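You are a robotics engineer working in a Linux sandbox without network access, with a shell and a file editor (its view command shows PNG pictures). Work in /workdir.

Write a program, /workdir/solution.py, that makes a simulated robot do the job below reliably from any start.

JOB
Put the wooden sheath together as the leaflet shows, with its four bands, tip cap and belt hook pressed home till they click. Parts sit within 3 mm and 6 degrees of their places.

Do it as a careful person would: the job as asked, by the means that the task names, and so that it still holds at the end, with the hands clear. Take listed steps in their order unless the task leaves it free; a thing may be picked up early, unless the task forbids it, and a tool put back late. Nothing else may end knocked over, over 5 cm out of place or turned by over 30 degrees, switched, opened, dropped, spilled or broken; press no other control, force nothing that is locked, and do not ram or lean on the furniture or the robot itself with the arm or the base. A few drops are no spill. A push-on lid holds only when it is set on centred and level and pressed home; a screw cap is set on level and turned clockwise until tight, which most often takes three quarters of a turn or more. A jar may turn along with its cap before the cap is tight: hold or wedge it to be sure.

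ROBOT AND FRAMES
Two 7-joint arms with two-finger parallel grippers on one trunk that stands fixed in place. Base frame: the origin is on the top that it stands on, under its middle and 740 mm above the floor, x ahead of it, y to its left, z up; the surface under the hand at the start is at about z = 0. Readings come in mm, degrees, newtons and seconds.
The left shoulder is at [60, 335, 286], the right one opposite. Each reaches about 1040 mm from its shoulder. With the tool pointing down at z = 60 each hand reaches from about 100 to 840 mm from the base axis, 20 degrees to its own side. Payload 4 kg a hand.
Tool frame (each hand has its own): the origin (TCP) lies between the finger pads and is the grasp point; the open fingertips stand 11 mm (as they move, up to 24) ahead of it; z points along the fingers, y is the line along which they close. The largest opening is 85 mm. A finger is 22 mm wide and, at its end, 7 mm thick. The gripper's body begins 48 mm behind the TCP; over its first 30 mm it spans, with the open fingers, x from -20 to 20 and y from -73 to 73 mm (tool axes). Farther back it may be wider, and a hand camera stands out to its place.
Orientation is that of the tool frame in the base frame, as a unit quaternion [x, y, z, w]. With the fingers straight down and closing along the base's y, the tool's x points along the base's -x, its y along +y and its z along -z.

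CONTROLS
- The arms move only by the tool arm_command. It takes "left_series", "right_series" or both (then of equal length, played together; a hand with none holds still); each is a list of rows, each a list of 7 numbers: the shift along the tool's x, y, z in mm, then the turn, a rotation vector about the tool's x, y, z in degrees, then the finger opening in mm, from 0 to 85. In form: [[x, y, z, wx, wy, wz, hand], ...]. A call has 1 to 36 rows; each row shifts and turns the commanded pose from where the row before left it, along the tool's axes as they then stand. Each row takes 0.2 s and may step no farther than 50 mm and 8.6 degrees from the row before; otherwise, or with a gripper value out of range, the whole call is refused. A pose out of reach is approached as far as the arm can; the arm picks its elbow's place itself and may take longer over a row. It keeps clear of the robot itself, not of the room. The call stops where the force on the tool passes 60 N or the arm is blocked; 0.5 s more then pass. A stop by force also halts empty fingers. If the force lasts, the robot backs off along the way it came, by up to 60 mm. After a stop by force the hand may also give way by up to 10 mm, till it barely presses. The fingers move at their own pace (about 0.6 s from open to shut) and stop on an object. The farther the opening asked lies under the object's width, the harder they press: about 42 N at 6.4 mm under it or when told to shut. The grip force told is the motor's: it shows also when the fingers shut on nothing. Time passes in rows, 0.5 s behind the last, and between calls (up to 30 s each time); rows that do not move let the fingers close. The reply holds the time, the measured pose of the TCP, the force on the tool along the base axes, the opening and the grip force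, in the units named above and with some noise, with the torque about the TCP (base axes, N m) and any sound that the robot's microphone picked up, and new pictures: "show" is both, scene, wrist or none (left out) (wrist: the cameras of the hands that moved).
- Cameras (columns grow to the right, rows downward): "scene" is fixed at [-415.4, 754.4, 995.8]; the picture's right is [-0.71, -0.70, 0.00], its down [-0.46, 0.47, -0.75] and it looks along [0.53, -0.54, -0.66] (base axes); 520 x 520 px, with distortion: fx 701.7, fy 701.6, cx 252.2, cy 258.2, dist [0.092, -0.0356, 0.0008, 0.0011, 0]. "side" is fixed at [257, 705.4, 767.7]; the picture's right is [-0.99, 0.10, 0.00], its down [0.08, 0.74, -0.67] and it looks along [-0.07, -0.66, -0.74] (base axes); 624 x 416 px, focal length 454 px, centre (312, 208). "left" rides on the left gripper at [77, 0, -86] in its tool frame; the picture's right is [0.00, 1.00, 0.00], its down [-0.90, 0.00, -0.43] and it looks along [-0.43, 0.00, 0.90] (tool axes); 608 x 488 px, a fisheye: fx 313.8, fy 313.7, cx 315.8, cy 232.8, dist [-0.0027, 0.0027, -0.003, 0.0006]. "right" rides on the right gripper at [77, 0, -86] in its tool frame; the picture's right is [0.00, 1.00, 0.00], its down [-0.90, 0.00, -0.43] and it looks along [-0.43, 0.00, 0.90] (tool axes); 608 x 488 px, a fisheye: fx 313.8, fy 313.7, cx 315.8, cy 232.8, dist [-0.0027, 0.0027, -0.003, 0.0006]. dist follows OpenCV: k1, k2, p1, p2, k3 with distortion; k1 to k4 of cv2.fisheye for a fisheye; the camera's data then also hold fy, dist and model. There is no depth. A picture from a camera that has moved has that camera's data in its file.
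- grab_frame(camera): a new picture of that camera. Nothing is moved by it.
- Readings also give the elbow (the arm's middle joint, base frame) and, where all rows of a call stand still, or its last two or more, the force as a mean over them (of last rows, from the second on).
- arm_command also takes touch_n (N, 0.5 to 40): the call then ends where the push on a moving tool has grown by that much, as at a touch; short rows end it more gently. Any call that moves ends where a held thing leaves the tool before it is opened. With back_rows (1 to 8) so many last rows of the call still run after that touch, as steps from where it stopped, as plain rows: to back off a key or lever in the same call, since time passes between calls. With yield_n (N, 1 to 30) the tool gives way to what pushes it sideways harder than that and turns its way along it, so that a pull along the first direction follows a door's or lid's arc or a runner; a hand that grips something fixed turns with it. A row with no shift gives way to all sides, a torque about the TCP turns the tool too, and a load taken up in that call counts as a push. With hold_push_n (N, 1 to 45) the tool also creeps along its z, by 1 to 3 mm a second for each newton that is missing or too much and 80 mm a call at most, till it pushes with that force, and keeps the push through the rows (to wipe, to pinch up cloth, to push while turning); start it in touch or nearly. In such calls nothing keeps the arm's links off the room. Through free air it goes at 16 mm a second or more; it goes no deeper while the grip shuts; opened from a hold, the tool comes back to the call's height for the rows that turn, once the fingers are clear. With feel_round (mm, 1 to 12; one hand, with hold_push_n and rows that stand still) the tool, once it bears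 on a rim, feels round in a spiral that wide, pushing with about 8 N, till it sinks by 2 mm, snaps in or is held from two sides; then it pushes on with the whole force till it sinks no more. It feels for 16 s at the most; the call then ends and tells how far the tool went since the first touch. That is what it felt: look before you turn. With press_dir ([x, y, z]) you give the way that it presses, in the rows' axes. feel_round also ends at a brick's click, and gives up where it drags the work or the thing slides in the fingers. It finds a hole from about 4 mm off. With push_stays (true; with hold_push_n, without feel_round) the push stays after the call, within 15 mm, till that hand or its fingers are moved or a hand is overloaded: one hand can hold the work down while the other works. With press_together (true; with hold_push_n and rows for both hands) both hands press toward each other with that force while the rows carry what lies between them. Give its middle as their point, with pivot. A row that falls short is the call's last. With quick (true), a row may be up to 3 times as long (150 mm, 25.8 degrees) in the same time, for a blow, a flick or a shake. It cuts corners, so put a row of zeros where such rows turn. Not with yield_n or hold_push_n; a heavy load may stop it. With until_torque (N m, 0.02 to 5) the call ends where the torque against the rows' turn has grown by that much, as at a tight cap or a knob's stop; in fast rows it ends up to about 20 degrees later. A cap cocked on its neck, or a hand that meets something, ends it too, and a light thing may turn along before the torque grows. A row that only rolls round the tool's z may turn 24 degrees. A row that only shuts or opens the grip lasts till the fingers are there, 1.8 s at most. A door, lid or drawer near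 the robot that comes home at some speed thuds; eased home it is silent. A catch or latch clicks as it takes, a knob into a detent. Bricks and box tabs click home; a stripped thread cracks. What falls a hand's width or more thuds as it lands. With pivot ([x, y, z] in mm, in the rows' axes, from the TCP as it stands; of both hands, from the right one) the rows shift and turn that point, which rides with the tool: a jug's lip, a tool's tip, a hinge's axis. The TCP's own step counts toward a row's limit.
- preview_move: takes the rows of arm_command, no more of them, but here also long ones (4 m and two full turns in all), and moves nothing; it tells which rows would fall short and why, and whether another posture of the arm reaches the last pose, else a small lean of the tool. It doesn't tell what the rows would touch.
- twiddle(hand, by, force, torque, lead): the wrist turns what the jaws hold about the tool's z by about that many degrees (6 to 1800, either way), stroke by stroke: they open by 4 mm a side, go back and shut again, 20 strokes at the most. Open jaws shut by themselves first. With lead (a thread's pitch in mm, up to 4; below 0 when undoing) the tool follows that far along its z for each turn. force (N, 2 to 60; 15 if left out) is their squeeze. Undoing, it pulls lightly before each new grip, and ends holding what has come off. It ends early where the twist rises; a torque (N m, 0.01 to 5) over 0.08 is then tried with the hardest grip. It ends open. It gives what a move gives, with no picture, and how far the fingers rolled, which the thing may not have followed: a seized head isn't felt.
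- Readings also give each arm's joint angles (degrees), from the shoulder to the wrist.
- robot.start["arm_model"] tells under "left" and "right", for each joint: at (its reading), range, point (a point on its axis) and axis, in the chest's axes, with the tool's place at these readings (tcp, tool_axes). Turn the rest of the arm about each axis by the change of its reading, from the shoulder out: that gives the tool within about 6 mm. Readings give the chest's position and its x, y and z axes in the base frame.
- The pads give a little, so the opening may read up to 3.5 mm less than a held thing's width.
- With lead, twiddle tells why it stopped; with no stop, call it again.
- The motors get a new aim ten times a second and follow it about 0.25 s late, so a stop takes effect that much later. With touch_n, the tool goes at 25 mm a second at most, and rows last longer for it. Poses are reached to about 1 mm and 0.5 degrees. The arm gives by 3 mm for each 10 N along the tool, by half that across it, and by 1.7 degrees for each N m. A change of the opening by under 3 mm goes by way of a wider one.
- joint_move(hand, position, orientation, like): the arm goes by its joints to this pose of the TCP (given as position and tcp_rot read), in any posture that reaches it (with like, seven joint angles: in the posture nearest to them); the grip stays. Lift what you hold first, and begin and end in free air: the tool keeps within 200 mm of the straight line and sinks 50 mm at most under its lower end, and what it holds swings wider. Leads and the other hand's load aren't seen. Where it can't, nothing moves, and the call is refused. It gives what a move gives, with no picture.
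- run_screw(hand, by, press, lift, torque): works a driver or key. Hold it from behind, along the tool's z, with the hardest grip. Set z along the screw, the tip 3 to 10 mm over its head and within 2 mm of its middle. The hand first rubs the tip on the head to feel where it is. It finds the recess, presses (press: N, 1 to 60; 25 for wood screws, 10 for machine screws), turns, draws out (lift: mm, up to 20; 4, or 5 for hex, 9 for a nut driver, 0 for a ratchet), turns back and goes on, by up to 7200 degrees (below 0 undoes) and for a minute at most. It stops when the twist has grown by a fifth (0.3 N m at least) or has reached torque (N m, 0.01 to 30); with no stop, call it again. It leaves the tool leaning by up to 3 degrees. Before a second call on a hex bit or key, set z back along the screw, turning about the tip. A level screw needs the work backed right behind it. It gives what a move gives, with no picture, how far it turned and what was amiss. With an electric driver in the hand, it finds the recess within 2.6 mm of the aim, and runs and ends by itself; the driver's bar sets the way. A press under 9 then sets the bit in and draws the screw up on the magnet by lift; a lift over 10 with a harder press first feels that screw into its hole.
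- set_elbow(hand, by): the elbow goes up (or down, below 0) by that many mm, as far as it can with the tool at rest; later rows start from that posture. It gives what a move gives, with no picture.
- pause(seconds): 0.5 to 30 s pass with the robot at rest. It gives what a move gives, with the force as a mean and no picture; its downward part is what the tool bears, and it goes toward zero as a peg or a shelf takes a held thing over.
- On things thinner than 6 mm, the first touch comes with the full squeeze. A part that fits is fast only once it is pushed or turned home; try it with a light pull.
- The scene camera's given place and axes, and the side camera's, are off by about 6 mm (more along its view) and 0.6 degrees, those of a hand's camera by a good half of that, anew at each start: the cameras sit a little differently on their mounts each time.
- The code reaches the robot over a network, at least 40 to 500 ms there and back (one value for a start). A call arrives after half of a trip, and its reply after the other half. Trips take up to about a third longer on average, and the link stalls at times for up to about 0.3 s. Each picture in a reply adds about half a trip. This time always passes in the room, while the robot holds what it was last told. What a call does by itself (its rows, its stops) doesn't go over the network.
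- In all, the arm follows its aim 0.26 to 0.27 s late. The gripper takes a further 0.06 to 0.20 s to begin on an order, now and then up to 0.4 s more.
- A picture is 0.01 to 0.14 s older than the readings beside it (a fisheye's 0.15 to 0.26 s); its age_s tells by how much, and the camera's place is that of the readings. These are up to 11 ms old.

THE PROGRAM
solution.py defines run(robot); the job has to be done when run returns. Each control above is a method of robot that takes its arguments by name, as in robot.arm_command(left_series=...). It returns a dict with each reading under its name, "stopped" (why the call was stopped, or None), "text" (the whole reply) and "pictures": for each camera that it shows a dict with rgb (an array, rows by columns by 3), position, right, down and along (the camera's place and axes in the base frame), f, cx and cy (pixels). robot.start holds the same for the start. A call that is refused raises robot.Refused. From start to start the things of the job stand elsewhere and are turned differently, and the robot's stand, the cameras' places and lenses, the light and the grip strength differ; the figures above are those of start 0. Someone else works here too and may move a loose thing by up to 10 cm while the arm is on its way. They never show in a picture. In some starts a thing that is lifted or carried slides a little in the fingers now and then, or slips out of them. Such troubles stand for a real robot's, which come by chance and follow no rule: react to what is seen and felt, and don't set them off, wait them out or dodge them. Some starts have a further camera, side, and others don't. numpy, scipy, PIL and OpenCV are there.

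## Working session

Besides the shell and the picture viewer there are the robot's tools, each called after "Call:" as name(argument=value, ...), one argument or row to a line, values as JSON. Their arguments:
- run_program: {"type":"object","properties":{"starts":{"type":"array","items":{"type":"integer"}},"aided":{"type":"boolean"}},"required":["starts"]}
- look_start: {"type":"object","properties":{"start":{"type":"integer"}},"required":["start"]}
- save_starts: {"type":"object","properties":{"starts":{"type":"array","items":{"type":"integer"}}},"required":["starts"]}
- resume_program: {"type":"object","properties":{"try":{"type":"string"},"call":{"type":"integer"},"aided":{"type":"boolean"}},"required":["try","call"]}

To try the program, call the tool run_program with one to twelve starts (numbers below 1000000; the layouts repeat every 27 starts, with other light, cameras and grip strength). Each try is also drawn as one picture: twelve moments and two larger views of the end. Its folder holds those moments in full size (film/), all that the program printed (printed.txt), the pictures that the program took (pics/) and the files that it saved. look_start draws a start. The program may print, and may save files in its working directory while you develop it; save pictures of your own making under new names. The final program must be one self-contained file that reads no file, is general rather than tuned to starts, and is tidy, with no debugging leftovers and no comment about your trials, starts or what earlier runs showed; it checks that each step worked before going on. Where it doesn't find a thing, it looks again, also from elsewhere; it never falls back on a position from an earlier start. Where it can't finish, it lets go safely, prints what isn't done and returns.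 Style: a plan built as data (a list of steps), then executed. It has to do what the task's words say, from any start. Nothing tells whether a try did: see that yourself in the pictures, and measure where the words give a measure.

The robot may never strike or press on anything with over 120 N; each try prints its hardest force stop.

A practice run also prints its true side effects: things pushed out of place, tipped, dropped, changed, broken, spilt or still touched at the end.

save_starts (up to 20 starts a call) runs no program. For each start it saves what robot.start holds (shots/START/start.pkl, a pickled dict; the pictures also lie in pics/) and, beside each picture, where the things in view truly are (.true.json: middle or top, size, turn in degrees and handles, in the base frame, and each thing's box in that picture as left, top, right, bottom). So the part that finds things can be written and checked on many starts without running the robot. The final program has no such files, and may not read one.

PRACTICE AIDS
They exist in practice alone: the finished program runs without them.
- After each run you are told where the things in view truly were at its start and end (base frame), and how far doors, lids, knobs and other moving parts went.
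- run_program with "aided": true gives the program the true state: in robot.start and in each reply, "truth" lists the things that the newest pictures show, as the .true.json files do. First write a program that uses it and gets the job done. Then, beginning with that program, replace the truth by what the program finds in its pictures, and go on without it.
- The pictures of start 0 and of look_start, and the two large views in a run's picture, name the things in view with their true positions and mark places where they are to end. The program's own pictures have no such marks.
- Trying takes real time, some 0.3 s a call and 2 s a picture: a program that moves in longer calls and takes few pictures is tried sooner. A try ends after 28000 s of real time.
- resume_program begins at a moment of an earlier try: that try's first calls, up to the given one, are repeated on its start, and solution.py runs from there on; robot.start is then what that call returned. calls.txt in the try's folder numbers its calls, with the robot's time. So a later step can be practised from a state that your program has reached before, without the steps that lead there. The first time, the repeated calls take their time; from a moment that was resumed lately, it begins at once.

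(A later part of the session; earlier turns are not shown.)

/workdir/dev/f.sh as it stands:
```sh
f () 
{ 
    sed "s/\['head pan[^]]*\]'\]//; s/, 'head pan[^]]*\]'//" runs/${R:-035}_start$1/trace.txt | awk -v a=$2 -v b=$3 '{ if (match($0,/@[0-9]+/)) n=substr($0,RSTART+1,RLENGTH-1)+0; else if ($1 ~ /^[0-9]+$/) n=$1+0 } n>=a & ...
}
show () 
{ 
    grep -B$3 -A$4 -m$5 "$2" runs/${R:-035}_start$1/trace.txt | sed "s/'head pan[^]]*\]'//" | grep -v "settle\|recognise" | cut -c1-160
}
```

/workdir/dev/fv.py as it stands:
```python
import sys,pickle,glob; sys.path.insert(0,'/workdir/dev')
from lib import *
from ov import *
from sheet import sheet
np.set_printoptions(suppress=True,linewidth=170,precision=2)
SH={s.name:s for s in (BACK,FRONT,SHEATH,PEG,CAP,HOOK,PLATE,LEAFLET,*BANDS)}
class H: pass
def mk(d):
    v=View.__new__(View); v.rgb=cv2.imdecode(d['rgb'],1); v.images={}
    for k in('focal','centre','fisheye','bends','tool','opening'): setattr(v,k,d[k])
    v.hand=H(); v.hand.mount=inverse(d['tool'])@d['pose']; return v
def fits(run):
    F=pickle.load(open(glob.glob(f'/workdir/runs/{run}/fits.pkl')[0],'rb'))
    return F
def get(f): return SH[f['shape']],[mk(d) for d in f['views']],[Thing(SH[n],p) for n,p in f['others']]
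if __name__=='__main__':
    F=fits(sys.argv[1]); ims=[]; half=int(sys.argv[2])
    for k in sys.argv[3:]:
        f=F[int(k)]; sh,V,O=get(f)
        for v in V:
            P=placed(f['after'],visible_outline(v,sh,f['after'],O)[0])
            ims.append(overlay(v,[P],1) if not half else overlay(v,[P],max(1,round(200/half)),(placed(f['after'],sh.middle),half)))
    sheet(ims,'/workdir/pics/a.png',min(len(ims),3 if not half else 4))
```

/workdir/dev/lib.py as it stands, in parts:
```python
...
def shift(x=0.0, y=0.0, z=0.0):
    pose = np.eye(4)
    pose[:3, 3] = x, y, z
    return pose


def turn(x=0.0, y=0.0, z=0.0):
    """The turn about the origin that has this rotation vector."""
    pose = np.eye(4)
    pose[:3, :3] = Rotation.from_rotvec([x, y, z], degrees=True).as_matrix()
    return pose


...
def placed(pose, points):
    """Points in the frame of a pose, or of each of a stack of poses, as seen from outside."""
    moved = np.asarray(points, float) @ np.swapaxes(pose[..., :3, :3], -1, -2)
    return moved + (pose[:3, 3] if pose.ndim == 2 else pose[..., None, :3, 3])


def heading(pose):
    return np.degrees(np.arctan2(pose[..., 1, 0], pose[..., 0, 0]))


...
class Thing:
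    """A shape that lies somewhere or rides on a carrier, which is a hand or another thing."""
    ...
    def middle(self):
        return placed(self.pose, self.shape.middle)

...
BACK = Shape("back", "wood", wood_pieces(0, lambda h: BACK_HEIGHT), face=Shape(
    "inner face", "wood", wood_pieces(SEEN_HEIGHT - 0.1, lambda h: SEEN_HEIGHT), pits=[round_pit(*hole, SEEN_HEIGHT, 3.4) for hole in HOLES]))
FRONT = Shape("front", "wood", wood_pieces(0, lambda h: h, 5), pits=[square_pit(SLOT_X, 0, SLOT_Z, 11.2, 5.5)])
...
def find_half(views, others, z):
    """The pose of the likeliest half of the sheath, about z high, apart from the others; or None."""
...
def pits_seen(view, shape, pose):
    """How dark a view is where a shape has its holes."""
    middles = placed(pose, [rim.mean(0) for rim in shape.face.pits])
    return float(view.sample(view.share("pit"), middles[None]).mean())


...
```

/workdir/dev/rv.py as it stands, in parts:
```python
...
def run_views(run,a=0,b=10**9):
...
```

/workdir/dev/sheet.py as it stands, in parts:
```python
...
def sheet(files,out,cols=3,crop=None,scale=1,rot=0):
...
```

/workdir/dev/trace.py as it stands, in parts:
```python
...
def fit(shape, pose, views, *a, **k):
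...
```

```bash
cd /workdir && source dev/f.sh; cat runs/035_start14/printed.txt | cut -c1-160; f 14 300 700 | grep -v "settle\|touch *$\|let_go\|recognise\|found \|^ *File\|^    [a-z~ ]*[~^]" | cut -c1-170 | head -60; cat dev/rv.py
```

```text
put peg 3 in: the peg is not where it was
put peg 4 in: the left arm was stopped on its way
lay the front on the pegs: the left arm was stopped on its way
lay the front on the pegs: a peg does not stand in its hole
put peg 4 in: the peg is not where it was
put peg 4 in: no way was found to move the peg
make room: the fingers met something on their way to the back
put peg 4 in: no way was found to move the peg
make room: the fingers met something on their way to the back
put peg 4 in: no way was found to move the peg
make room: the fingers met something on their way to the back
put peg 4 in no way was found to move the peg ABORT
cpu 158 heard 
  take_stock @308 ['peg']
  take @311 peg left lean -15 w6 open 22 cost 0.6 at [608.8 147.8  34.5] yaw 165
    fit#21 confirm peg support 0.99 d [ 0.3  0.3 -0.0] [ 0.0 -0.0  0.0] at [608.1 147.7   7.8] 165.00 T [608 148   8] 148 180
    fit#22 look_in_hand peg support 0.37 d [-0.0 -0.0  0.0] [ 0.0 -0.4  0.0] at [775.6 104.1  57.0] 159.33 T [776 104  57] 144 179
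    fit#23 confirm back support 0.72 d [-0.8 -0.1  0.0] [-0.0  0.0 -0.1] at [654.7  55.6   5.5] -170.58 T [654  56   5] -178 90
  sink @324 
      330 l [777.9 103.1  43.6] F [-0.1  0.3 -0.2] T [ 0 -1  0] w 5.7 touch ['row 5 (left hand): force']
== lay the front on the pegs @339 t=498 cpu=74
    fit#24 confirm back support 0.75 d [-0.0 -0.1  0.0] [0.0 0.0 0.1] at [654.7  55.7   5.5] -170.52 T [655  56   5] -177 90
    pegs [True, True, True, True]
  take @343 front left lean 0 w49 open 65 cost 0.0 at [596.3 -58.2  23.8] yaw 179
    fit#25 confirm front support 0.93 d [ 0.8 -0.1  0.0] [-0.0  0.0 -0.1] at [581.4 -65.1   9.2] 179.03 T [582 -66   9] 179 0
      356 l [656.5 131.0  79.6] F [0.3 0.8 0.1] T [0 2 3] w 0.0  ['row 11 (left hand): the held thing left the tool']
  TROUBLE the left arm was stopped on its way @356
  free_hands @356 
== lay the front on the pegs @361 t=531 cpu=75
    fit#26 confirm back support 0.48 d [ 0.1 -0.2  0.0] [ 0.0  0.0 -0.0] at [654.6  55.9   5.5] -170.56 T [655  56   6] -102 90
    pegs [True, True, True, False]
  TROUBLE a peg does not stand in its hole @365
  free_hands @365 
== put peg 4 in @369 t=542 cpu=75
    fit#27 confirm back support 0.45 d [0.4 0.0 0.0] [0.0 0.0 0.3] at [654.2  55.8   5.5] -170.30 T [655  56   6] -102 90
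    pegs [True, True, True, False]
  take_stock @379 ['front', 'peg']
    fit#28 find_halves back support 0.38 d [-4.2  0.6 -0.0] [ 0.0 -0.0 -0.0] at [647.4  99.1   5.5] -168.01 T [636  97  21] -169 21
    fit#29 find_halves front support 0.43 d [ 1.1  0.8 -0.0] [ 0.0  0.0 -0.2] at [642.2  97.8   9.2] -168.23 T [636  97  21] -169 21
  take @407 peg left lean -30 w6 open 14 cost 3.4 at [489.2  58.0  34.7] yaw 105
    fit#30 confirm peg support 0.19 d [-1.9 -1.8  0.0] [ 0.0 -0.0  0.0] at [492.8  51.8   7.8] 105.00 T [409  58  16] 25 90
  TROUBLE the peg is not where it was @410
  free_hands @410 
  start_afresh @414 
== look the table over @414 t=586 cpu=82
    calibrate right 6 272 [-1.0 -0.2 -0.6] [ 0.0  2.4 -1.3]
    calibrate left 6 343 [ 0.2 -0.0 -0.1] [ 0.6 -0.3 -0.8]
    fit#31 survey leaflet support 0.59 d [0.3 0.3 0.0] [-0.0  0.0  0.1] at [ 578.5 -217.7  132.5] 176.32 T [ 577 -243  133] 176 0
  take_stock @504 ['back', 'front', 'belt hook', 'peg', 'band 1', 'band 2', 'band 3', 'band 4', 'tip cap', 'plate']
    fit#32 find_halves back support 0.55 d [-1.2  6.2  0.0] [0.0 0.0 1.4] at [654.6  56.0   5.5] -170.57 T [655  56   6] -102 90
    fit#33 find_halves front support 0.47 d [1.2 6.2 0.0] [-0.0 -0.0  1.6] at [652.3  55.7   9.2] -170.42 T [655  56   6] -102 90
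    fit#34 find_halves back support 0.25 d [4.8 0.5 0.0] [-0.0 -0.0  0.7] at [634.1 110.0   5.5] 16.74 T [636  97  21] -169 21
    fit#35 find_halves front support 0.27 d [8.1 0.4 0.0] [-0.0  0.0  0.8] at [637.4 110.8   9.2] 16.82 T [636  97  21] -169 21
    fit#36 find_plate plate support 0.20 d [-0.6  0.4  0.0] [0.0 0.0 0.0] at [890.4  28.1  11.0] -89.95 T [939 -61  14] 131 0
== put peg 4 in @541 t=760 cpu=117
  free_hands @541 
  make_room @545 
  take @545 back right lean -15 w49 open 65 cost 0.3 at [662.9  64.7  24.5] yaw -170
    fit#37 confirm back support 0.47 d [0.0 0.1 0.0] [ 0.0 -0.0 -0.2] at [654.2  55.7   5.5] -170.55 T [655  56   6] -102 90
      549 r [663.9  66.0  46.3] F [-1.2  0.4  1.0] T [5 1 0] w 64.9 touch ['row 3 (right hand): force']
  free_hands @549 
== put peg 4 in @553 t=777 cpu=120
  free_hands @553 
  make_room @557 
  take @557 back left lean -0 w49 open 65 cost 0.3 at [666.8  65.1  22.3] yaw -171
    fit#38 confirm back support 0.49 d [-0.3 -0.4  0.0] [-0.0 -0.0 -0.1] at [654.4  56.2   5.5] -170.69 T [655  56   6] -103 90
      565 l [667.2  65.5  46.7] F [-0.9  0.7  1.3] T [7 2 4] w 65.8 touch ['row 3 (left hand): force']
  free_hands @565 
== put peg 4 in @569 t=799 cpu=122
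  free_hands @569 
  make_room @573 
  take @573 back left lean -0 w53 open 69 cost 0.4 at [698.6  70.8  21.6] yaw -171
    fit#39 confirm back support 0.48 d [-0.7  0.8  0.0] [0.0 0.0 0.0] at [655.2  55.5   5.5] -170.65 T [655  56   6] -103 90
import sys,glob,pickle,json; sys.path.insert(0,'/workdir/dev')
from fv import *
from PIL import Image
def run_views(run,a=0,b=10**9):
    d='/workdir/runs/'+run; V,M=pickle.load(open(d+'/views.pkl','rb'))
    fs=sorted((f for f in glob.glob(d+'/pics/*.png') if not f.split('/')[-1].startswith('000')),key=lambda f:int(f.split('/')[-1].split('_')[0]))
    out={}
    for f,(n,name,tool,opening,mount) in zip(fs,V):
        assert name in f
        if a<=n<=b:
            p=json.load(open(f[:-4]+'.json')); p['rgb']=np.array(Image.open(f).convert('RGB')); h=H(); h.tool,h.width,h.mount,h.name=tool,opening,mount if n>120 else M[name],name
            out[n]=View(p,h)
    return out
if __name__=='__main__':
    V=run_views(sys.argv[1],int(sys.argv[2]),int(sys.argv[3])); ims=[]
    for n,v in V.items():
        if len(sys.argv)>4 and str(n) not in sys.argv[4:]: continue
        im=v.rgb.copy(); cv2.putText(im,str(n),(4,20),0,.7,(0,255,255),2); ims.append(im)
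    sheet(ims,'/workdir/pics/a.png',4,scale=.8)
```

```bash
cd /workdir && python - <<'P'
import sys; sys.path.insert(0,'/workdir/dev')
from rv import *
ims=[]
for run,a,b in (('035_start14',357,384),('035_start2',294,310)):
    for n,v in run_views(run,a,b).items():
        im=v.rgb.copy(); cv2.putText(im,str(n),(4,20),0,.7,(0,255,255),2); ims.append(im)
sheet(ims[:9],'/workdir/pics/a.png',3,scale=.9)
P
```

```text
(no output)
```

View /workdir/pics/a.png

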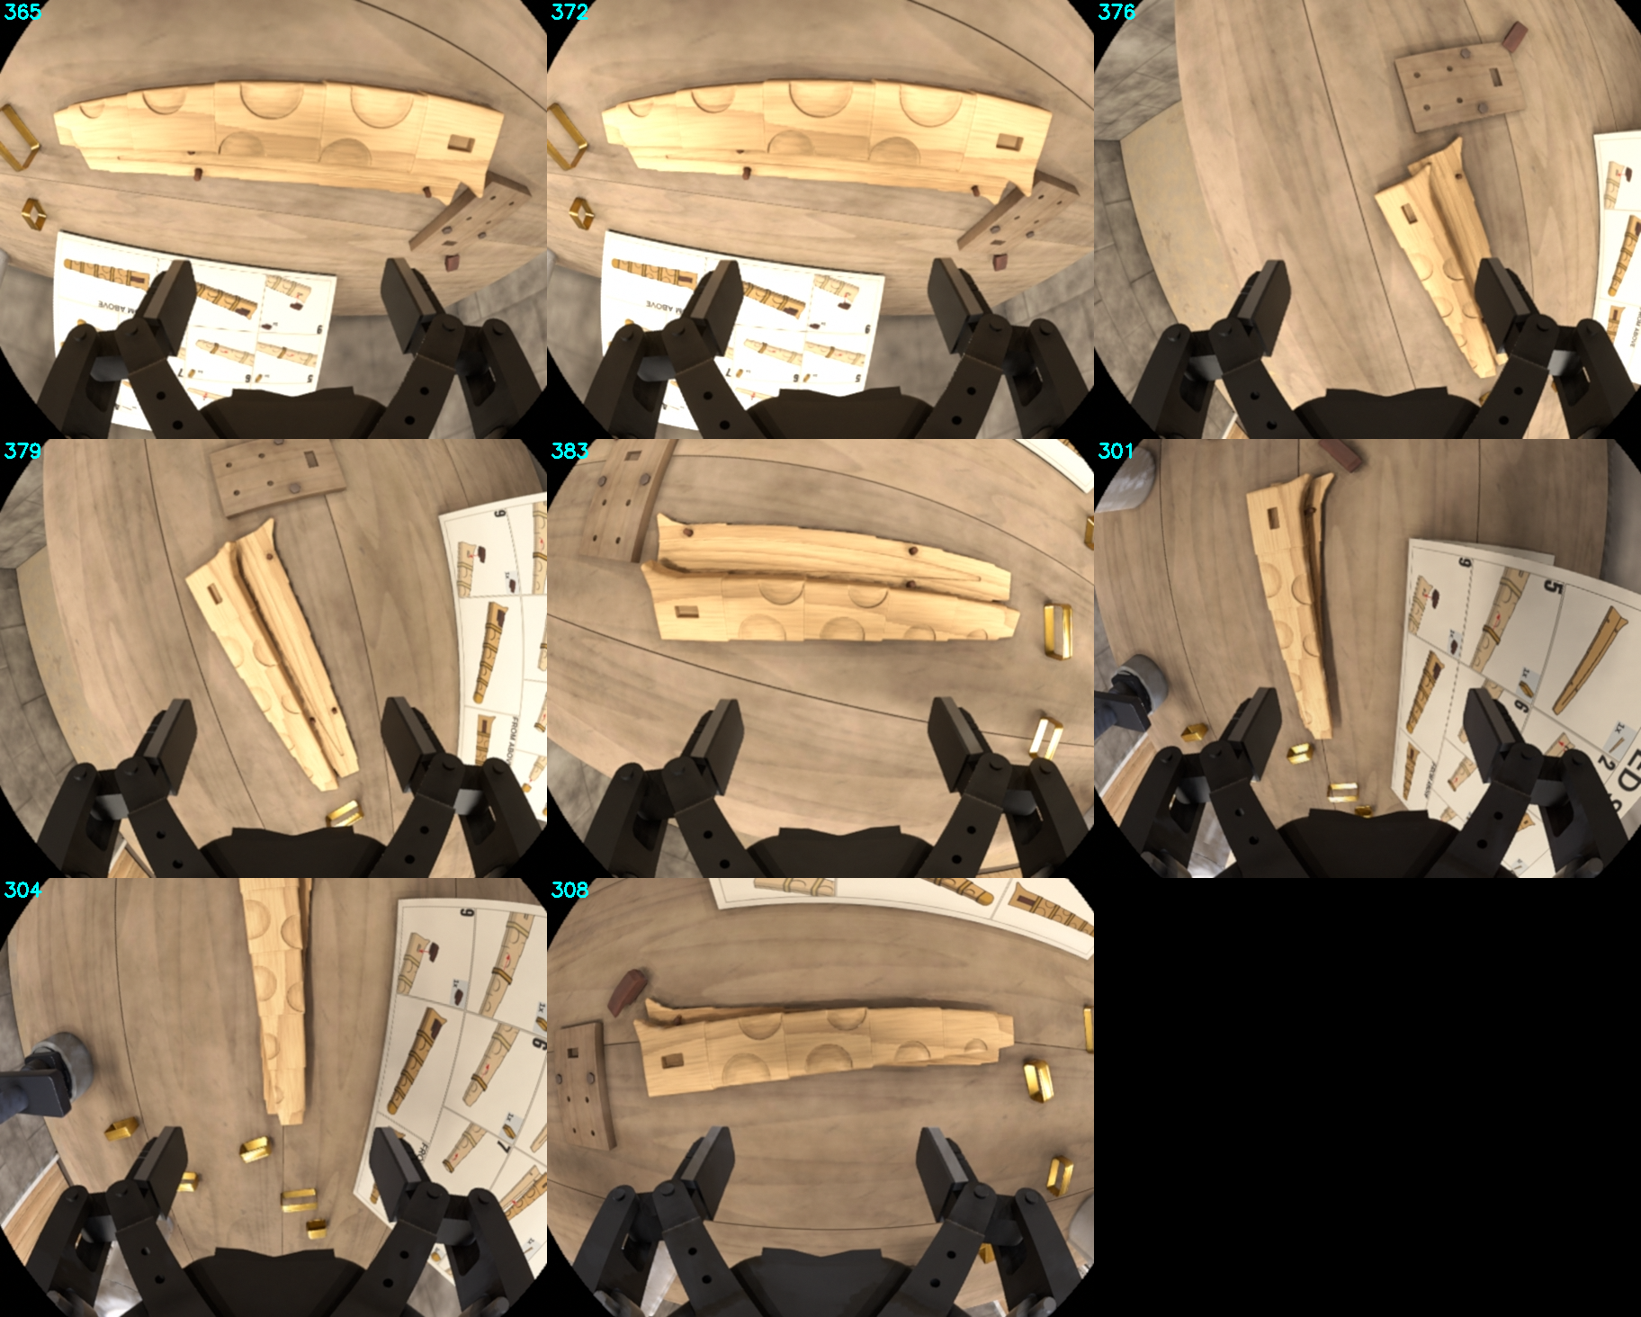

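```bash
cd /workdir && cat > dev/pile.py <<'P'
import sys,time; sys.path.insert(0,'/workdir/dev')
from rv import *
def perch(guess, views, others=()):
    res=[]
    for flip in (0,180):
        g=shift(*placed(guess,BACK.middle*(1,0,0)))@turn(z=heading(guess)+flip)
        for z,roll in ((11,0),(20,0),(10,21),(10,-21),(5,12),(5,-12)):
            for dy in (0,):
                p=g@shift(0,dy,z)@turn(x=roll)@shift(-BACK.middle[0])
                pose,s=fit(FRONT,p,views,(30,30,1.0,1.0,0.3,15),reaches=(14,10,7,5,3,2),others=others,axes=turn(z=heading(p)))
                pits=np.mean([pits_seen(v,FRONT,pose) for v in views])
                res.append((s+0.3*pits,s,pits,flip,z,roll,pose))
    return sorted(res,key=lambda r:-r[0])
if __name__=='__main__':
  for run,sweep_,sets in (('035_start14',(376,379),((383,),(383,365),(383,379),(383,376,365))),('035_start2',(301,304),((308,),(308,301),(308,304),(308,301,304)))):
    V=run_views(run,290,400)
    wrong=[]
    for rnd in range(2):
        guess=find_half([V[n] for n in sweep_],wrong,22)
        if guess is None: break
        print(run,'guess',placed(guess,BACK.middle),heading(guess)); wrong.append(Thing(BACK,guess))
        for s in sets:
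            t=time.time(); R=perch(guess,[V[n] for n in s])
            for r in R[:2]: print('  ',s,np.round(r[:6],2),placed(r[6],FRONT.middle),Rotation.from_matrix(r[6][:3,:3]).as_euler('ZYX',degrees=True),round(time.time()-t,1))
P
OMP_NUM_THREADS=1 python dev/pile.py
```

```text
035_start14 guess [643.09  98.81   5.5 ] -168.0
   (383,) [ 0.77  0.47  1.    0.   10.   21.  ] [638.04 100.31  18.06] [-168.39   -0.1    27.75] 1.2
   (383,) [  0.58   0.44   0.48   0.     5.   -12.  ] [643.28  98.41   7.82] [-167.95   -0.13  -10.21] 1.2
   (383, 365) [  0.56   0.41   0.5    0.     5.   -12.  ] [639.15  95.26  13.95] [-168.13    1.02  -13.85] 1.9
   (383, 365) [  0.55   0.41   0.46   0.    10.   -21.  ] [639.6   95.46  11.14] [-168.1     0.78  -19.19] 1.9
   (383, 379) [ 0.71  0.6   0.36  0.   10.   21.  ] [637.19 101.41  19.78] [-168.21   -0.02   32.01] 1.9
   (383, 379) [ 0.7  0.4  1.   0.   5.  12. ] [639.07 100.83  13.64] [-168.14   -0.56   22.54] 1.9
   (383, 376, 365) [ 0.59  0.47  0.39  0.   10.   21.  ] [636.54  97.23  21.45] [-168.61    0.79   20.77] 3.0
   (383, 376, 365) [ 0.57  0.42  0.5   0.   20.    0.  ] [636.91  94.99  20.56] [-168.44    1.16    2.73] 3.0
035_start14 guess [653.09  70.67   5.5 ] 4.0
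   (383,) [  0.47   0.47   0.   180.     5.   -12.  ] [654.57  56.17  11.36] [-170.03   -0.07  -11.82] 1.1
   (383,) [  0.44   0.44   0.   180.     5.    12.  ] [653.47  57.82  13.82] [-170.42   -0.09   11.93] 1.1
   (383, 365) [  0.39   0.39   0.   180.     5.   -12.  ] [655.8   56.04  10.34] [-170.12   -0.65  -13.87] 1.7
   (383, 365) [  0.39   0.39   0.   180.    10.   -21.  ] [655.7   55.45  11.92] [-170.23   -0.54  -22.7 ] 1.7
   (383, 379) [  0.51   0.51   0.   180.     5.   -12.  ] [655.34  56.23  11.11] [-170.24   -0.45  -11.24] 2.1
   (383, 379) [  0.49   0.49   0.   180.    11.     0.  ] [654.56  56.79  11.82] [-170.41   -0.44   -0.82] 2.1
   (383, 376, 365) [  0.35   0.35   0.   180.     5.   -12.  ] [655.91  55.88  10.42] [-170.24   -0.62  -14.25] 2.7
   (383, 376, 365) [ 0.34  0.25  0.32  0.    5.   12.  ] [648.05  69.16  13.15] [ 4.12 -0.7  12.51] 2.7
035_start2 guess [318.35  93.66   5.5 ] -84.0
   (308,) [ 1.11  0.81  1.    0.   20.    0.  ] [320.77  97.46  27.91] [-84.36  -0.74  -0.1 ] 1.3
   (308,) [ 1.06  0.76  1.    0.   11.    0.  ] [320.8   97.55  26.15] [-84.29  -0.23  -0.44] 1.3
   (308, 301) [ 1.04  0.74  1.    0.   11.    0.  ] [320.74  97.16  27.84] [-84.35  -0.66  -0.82] 2.4
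   (308, 301) [ 1.03  0.73  1.    0.   20.    0.  ] [320.75  97.14  28.26] [-84.37  -0.7   -0.45] 2.4
   (308, 304) [ 0.96  0.81  0.5   0.   20.    0.  ] [320.66  97.64  27.96] [-84.36  -0.85  -0.09] 2.1
   (308, 304) [ 0.95  0.8   0.5   0.   11.    0.  ] [320.68  97.58  27.21] [-84.34  -0.68  -0.42] 2.1
   (308, 301, 304) [ 0.96  0.76  0.67  0.   11.    0.  ] [320.66  97.38  27.84] [-84.35  -0.77  -0.84] 3.0
   (308, 301, 304) [ 0.95  0.75  0.67  0.   20.    0.  ] [320.66  97.41  28.17] [-84.37  -0.81  -0.49] 3.0
```

```bash
cd /workdir && ls src dev | head -80 && grep -n "graze" src/*.py | head; cat dev/ed.py; sed -n 1,200p dev/kin.py
```

```text
dev:
a1.py
a2.py
a3.py
a4.py
ba0.py
ba1.py
base0.py
base1.py
bz.py
c1.py
c2.py
c3.py
c4.py
c5.py
cam0.py
cap2.py
collect.py
ds.py
e1.py
e10.py
e11.py
e12.py
e13.py
e14.py
e2.py
e3.py
e4.py
e5.py
e6.py
e7.py
e8.py
e9.py
ed.py
f.sh
fit0.py
fit1.py
fv.py
h0.py
halves.pkl
hz.py
j0.py
jt.py
k0.py
k1.py
k3.py
kin.py
lay.py
lf.py
lib.py
lo.py
lo2.py
lo3.py
m1.py
m2.py
mounts.pkl
mounts2.pkl
ov.py
p1.py
p10.py
p2.py
p3.py
p4.py
p5.py
p6.py
p7.py
p8.py
p9.py
pile.py
plates.pkl
q1.py
q2.py
q3.py
q4.py
r1.py
r2.py
r3.py
refine.py
ring.py
ring2.py
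src/60_bench.py:32:    def room(self, without=None, graze=0.0):
src/60_bench.py:33:        """What the hands have to keep clear of; the plate is fixed, so they may be let graze it by some mm."""
src/60_bench.py:34:        solids = [solid - graze * UP * (thing is self.plate) for thing in self.known(without) for solid in thing.solids()]
src/70_handling.py:79:    for graze in (0, 2, 4):
src/70_handling.py:80:        takes = [row[0] for row in grasp_table(bench, bench.room(thing, graze), thing.shape, [thing.pose])]
def sub(f, a, b, n=1):
    s = open(f'/workdir/src/{f}.py').read(); assert s.count(a) >= 1, (f, a); open(f'/workdir/src/{f}.py', 'w').write(s.replace(a, b) if n == 0 else s.replace(a, b, n))
def cut(f, a, b, new):
    s = open(f'/workdir/src/{f}.py').read(); i = s.index(a); j = s.index(b, i + 1) if b else len(s); open(f'/workdir/src/{f}.py', 'w').write(s[:i] + new + s[j:])
"""kinematic rehearsal of the whole plan: kin.py MODE seeds..."""
import sys,pickle,glob,time,io,contextlib; sys.path.insert(0,'/workdir/dev')
import lib as L
from stub import *
class KS(Stub):
    def __init__(s,n):
        super().__init__(n); s.n=n; s.start['left_joint angles']=s.state['left_joint angles']=[0,20,0,90,0,60,0]; s.minw={'left':0,'right':0}; s.state.update({'text':'','stopped':None}); s.calls=0
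        for h in s.minw: s.state[h+'_mean force']=[0,0,0]
    def arm_command(s,**kw):
        st=super().arm_command(**kw); s.calls+=1
        for h in s.minw:
            if h+'_series' in kw:
                st[h+'_gripper_width']=max(st[h+'_gripper_width'],s.minw[h])
        return st
    def set_elbow(s,**kw): return s.state
def rest_pose(shape,c,yaw,k=0,floor=0): return shift(c[0],c[1],floor)@turn(z=yaw)@shape.rests[k]
def lay_out(b,n,rng,mode):
    T=truth(n); b.note_leaflet(leaflet(n)); d=90*round(heading(b.leaflet.pose)/90); near=lambda y:d+wrap(2*(y-d))/2
    pegs=list(b.pegs)
    for t in T:
        nm,c,y=t['name'],t['centre'],t['yaw']
        if 'back' in nm: b.body.pose=rest_pose(BACK,c,near(y+14))
        elif 'front' in nm: b.front.pose=rest_pose(FRONT,c,near(y))
        elif 'peg' in nm: pegs.pop().pose=rest_pose(PEG,c,(y+100)*(t["tilt"]>45),int(t['tilt']>45),11*(c[2]>15))
        elif 'band' in nm: k={58:0,53:1,48:2,43:3}[int(max(t['size']))]; b.brass[k].pose=rest_pose(BANDS[k],c,near(y+38*(k==3)))
        elif 'cap' in nm: b.brass[4].pose=rest_pose(CAP,c,near(y+12))
        elif 'hook' in nm: b.hook.pose=rest_pose(HOOK,c,y+180*rng.integers(2),int(t['tilt']>45))
    fs=sorted(glob.glob(f'/workdir/runs/0[23]*_start{n}/state_*'))
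    if fs:
        S=pickle.load(open(sorted([f for f in fs if f.split('/')[-2]==fs[-1].split('/')[-2]],key=lambda s:int(s.split('_')[-1][:-4]))[0],'rb'))['things']
        if S[12][1] is not None: b.plate.pose=S[12][1]
        if norm(S[0][1][:3,3]-b.body.pose[:3,3])<25: b.body.pose=S[0][1]
    def free(t,pose): r=b.room(t); P=placed(pose,t.shape.skin); return r.gap(P,False)>-0.5 and r.wall_gap(P).min()>20 and P[:,0].min()>0
    PY={0:390,2:390,3:390,10:390,23:390,13:340,22:340,4:290,5:290,19:290,21:290,24:290,15:240,25:240,18:240,7:190,17:190}
    b.plate.pose=shift(272.4-50*(n==7),PY[n]) if n in PY else shift(109.8,-27.7)@turn(z=90) if n in (8,11,20) else shift(890.7,27.7)@turn(z=-90)
    for p in pegs:
        while True:
            q=b.body.pose@shift(rng.uniform(-150,200),rng.uniform(-120,200))@PEG.rests[0]
            if free(p,q): p.pose=q; break
    note=''
    if mode:
        for t in rng.choice([b.body,b.front,b.hook,*b.pegs,*b.brass],3,replace=False):
            if t is b.body and any(p.middle[2]>15 for p in b.pegs): continue
            for _ in range(50):
                c=t.middle+np.r_[unit(rng.normal(size=2))*rng.uniform(20,100),0]
                if mode==1: q=rest_pose(t.shape,c,heading(t.pose)+rng.uniform(-40,40)) if t.shape is not PEG else rest_pose(PEG,c,0)
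                else:
                    c=c+(np.array([400,0,0])-c)*rng.uniform()*(t.shape.colour!='wood')
                    q=rest_pose(t.shape,c,rng.uniform(-180,180) if t.shape.colour!='wood' else heading(t.pose)+rng.uniform(-30,30),rng.integers(len(t.shape.rests)))
                    q=q@shift(*t.shape.middle)@t.shape.looks[rng.integers(len(t.shape.looks))]@shift(*-t.shape.middle)
                if free(t,q): t.pose=q; note+=f' {t.shape.name}@{t.middle.round().astype(int).tolist()}'; break
    return note
LOG=[]; real={k:getattr(L,k) for k in('close_on','take','put_down','make_plan')}
def close_on(b,h,t,hold): b.rig.robot.minw[h.name]=hold.width; real['close_on'](b,h,t,hold)
real["let_go"]=L.let_go
def let_go(h,*a): h.rig.robot.minw[h.name]=0; real["let_go"](h,*a)
L.let_go=let_go
def shove(b,w,f): b.rig.clicks+=1; return True
def take(b,t,g): real['take'](b,t,g); LOG.append((t.shape.name,g))
def afresh(b): b.stand_chosen=False
def look_at(b): L.look_at_body(b)
def press_down(h,f): h.rig.clicks+=1
L.close_on,L.shove,L.take,L.start_afresh,L.look_over,L.press_down=close_on,shove,take,afresh,look_at,press_down
L.confirm=L.look_in_hand=lambda *a,**k:None; L.find_room=lambda b:b.note_leaflet(leaflet(b.rig.robot.n));
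def nudge(b,t):
    real['nudge'](b,t)
    if t.lost: t.pose=shift(*(b.active.tool[:3,3]-t.middle)*0)@shift(*W[0]*35)@t.pose
    print('nudged',t.shape.name,t.middle.round(),W[0].round(1))
W=[np.zeros(3)]; real['nudge']=L.nudge; L.nudge=nudge; _mv=L.Hand.move
def mv(h,g,step=25.,**k):
    if k.get('touch_n')==8: W[0]=unit(g[:3,3]-h.tool[:3,3])
    return _mv(h,g,step,**k)
L.Hand.move=mv; L.Hand.picture=lambda h:True; L.count_pegs=lambda b:L.look_at_body(b,30)
def rehearse(seed,mode,verbose=False):
    n=seed%27; rng=np.random.default_rng(seed); robot=KS(n); LOG.clear(); info={}
    def survey(b):
        info['b']=b; info['note']=lay_out(b,n,rng,mode); b.surveyed=True
        for t in [b.hook,*b.pegs,*b.brass]:
            if not(b.look(t.middle,175) or b.look(t.middle,260)): print('no look',t.shape.name,t.middle)
    L.survey=survey; L.MOST_TRIES=7; t0=time.time(); out=io.StringIO()
    with contextlib.redirect_stdout(sys.stdout if verbose else out): L.run(robot)
    import collections; c=collections.Counter(n for n,_ in LOG)
    lines=[l[:60] for l in out.getvalue().strip().split('\n') if 'put together' not in l]
    print(seed,n,'OK ' if 'put together' in out.getvalue() else 'FAIL',f'{time.time()-t0:.0f}s rows {robot.rows} takes',' '.join(f'{c[s.name]}' for s in(PEG,BACK,FRONT,SHEATH,*BANDS,CAP,HOOK)),f'worst {max([0]+[g.cost for _,g in LOG]):.1f}',list(dict.fromkeys(lines)),info['note'] if lines else '',flush=True)
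    return info['b']
if __name__=='__main__':
    for s in sys.argv[2:]: rehearse(int(s),int(sys.argv[1]))
```

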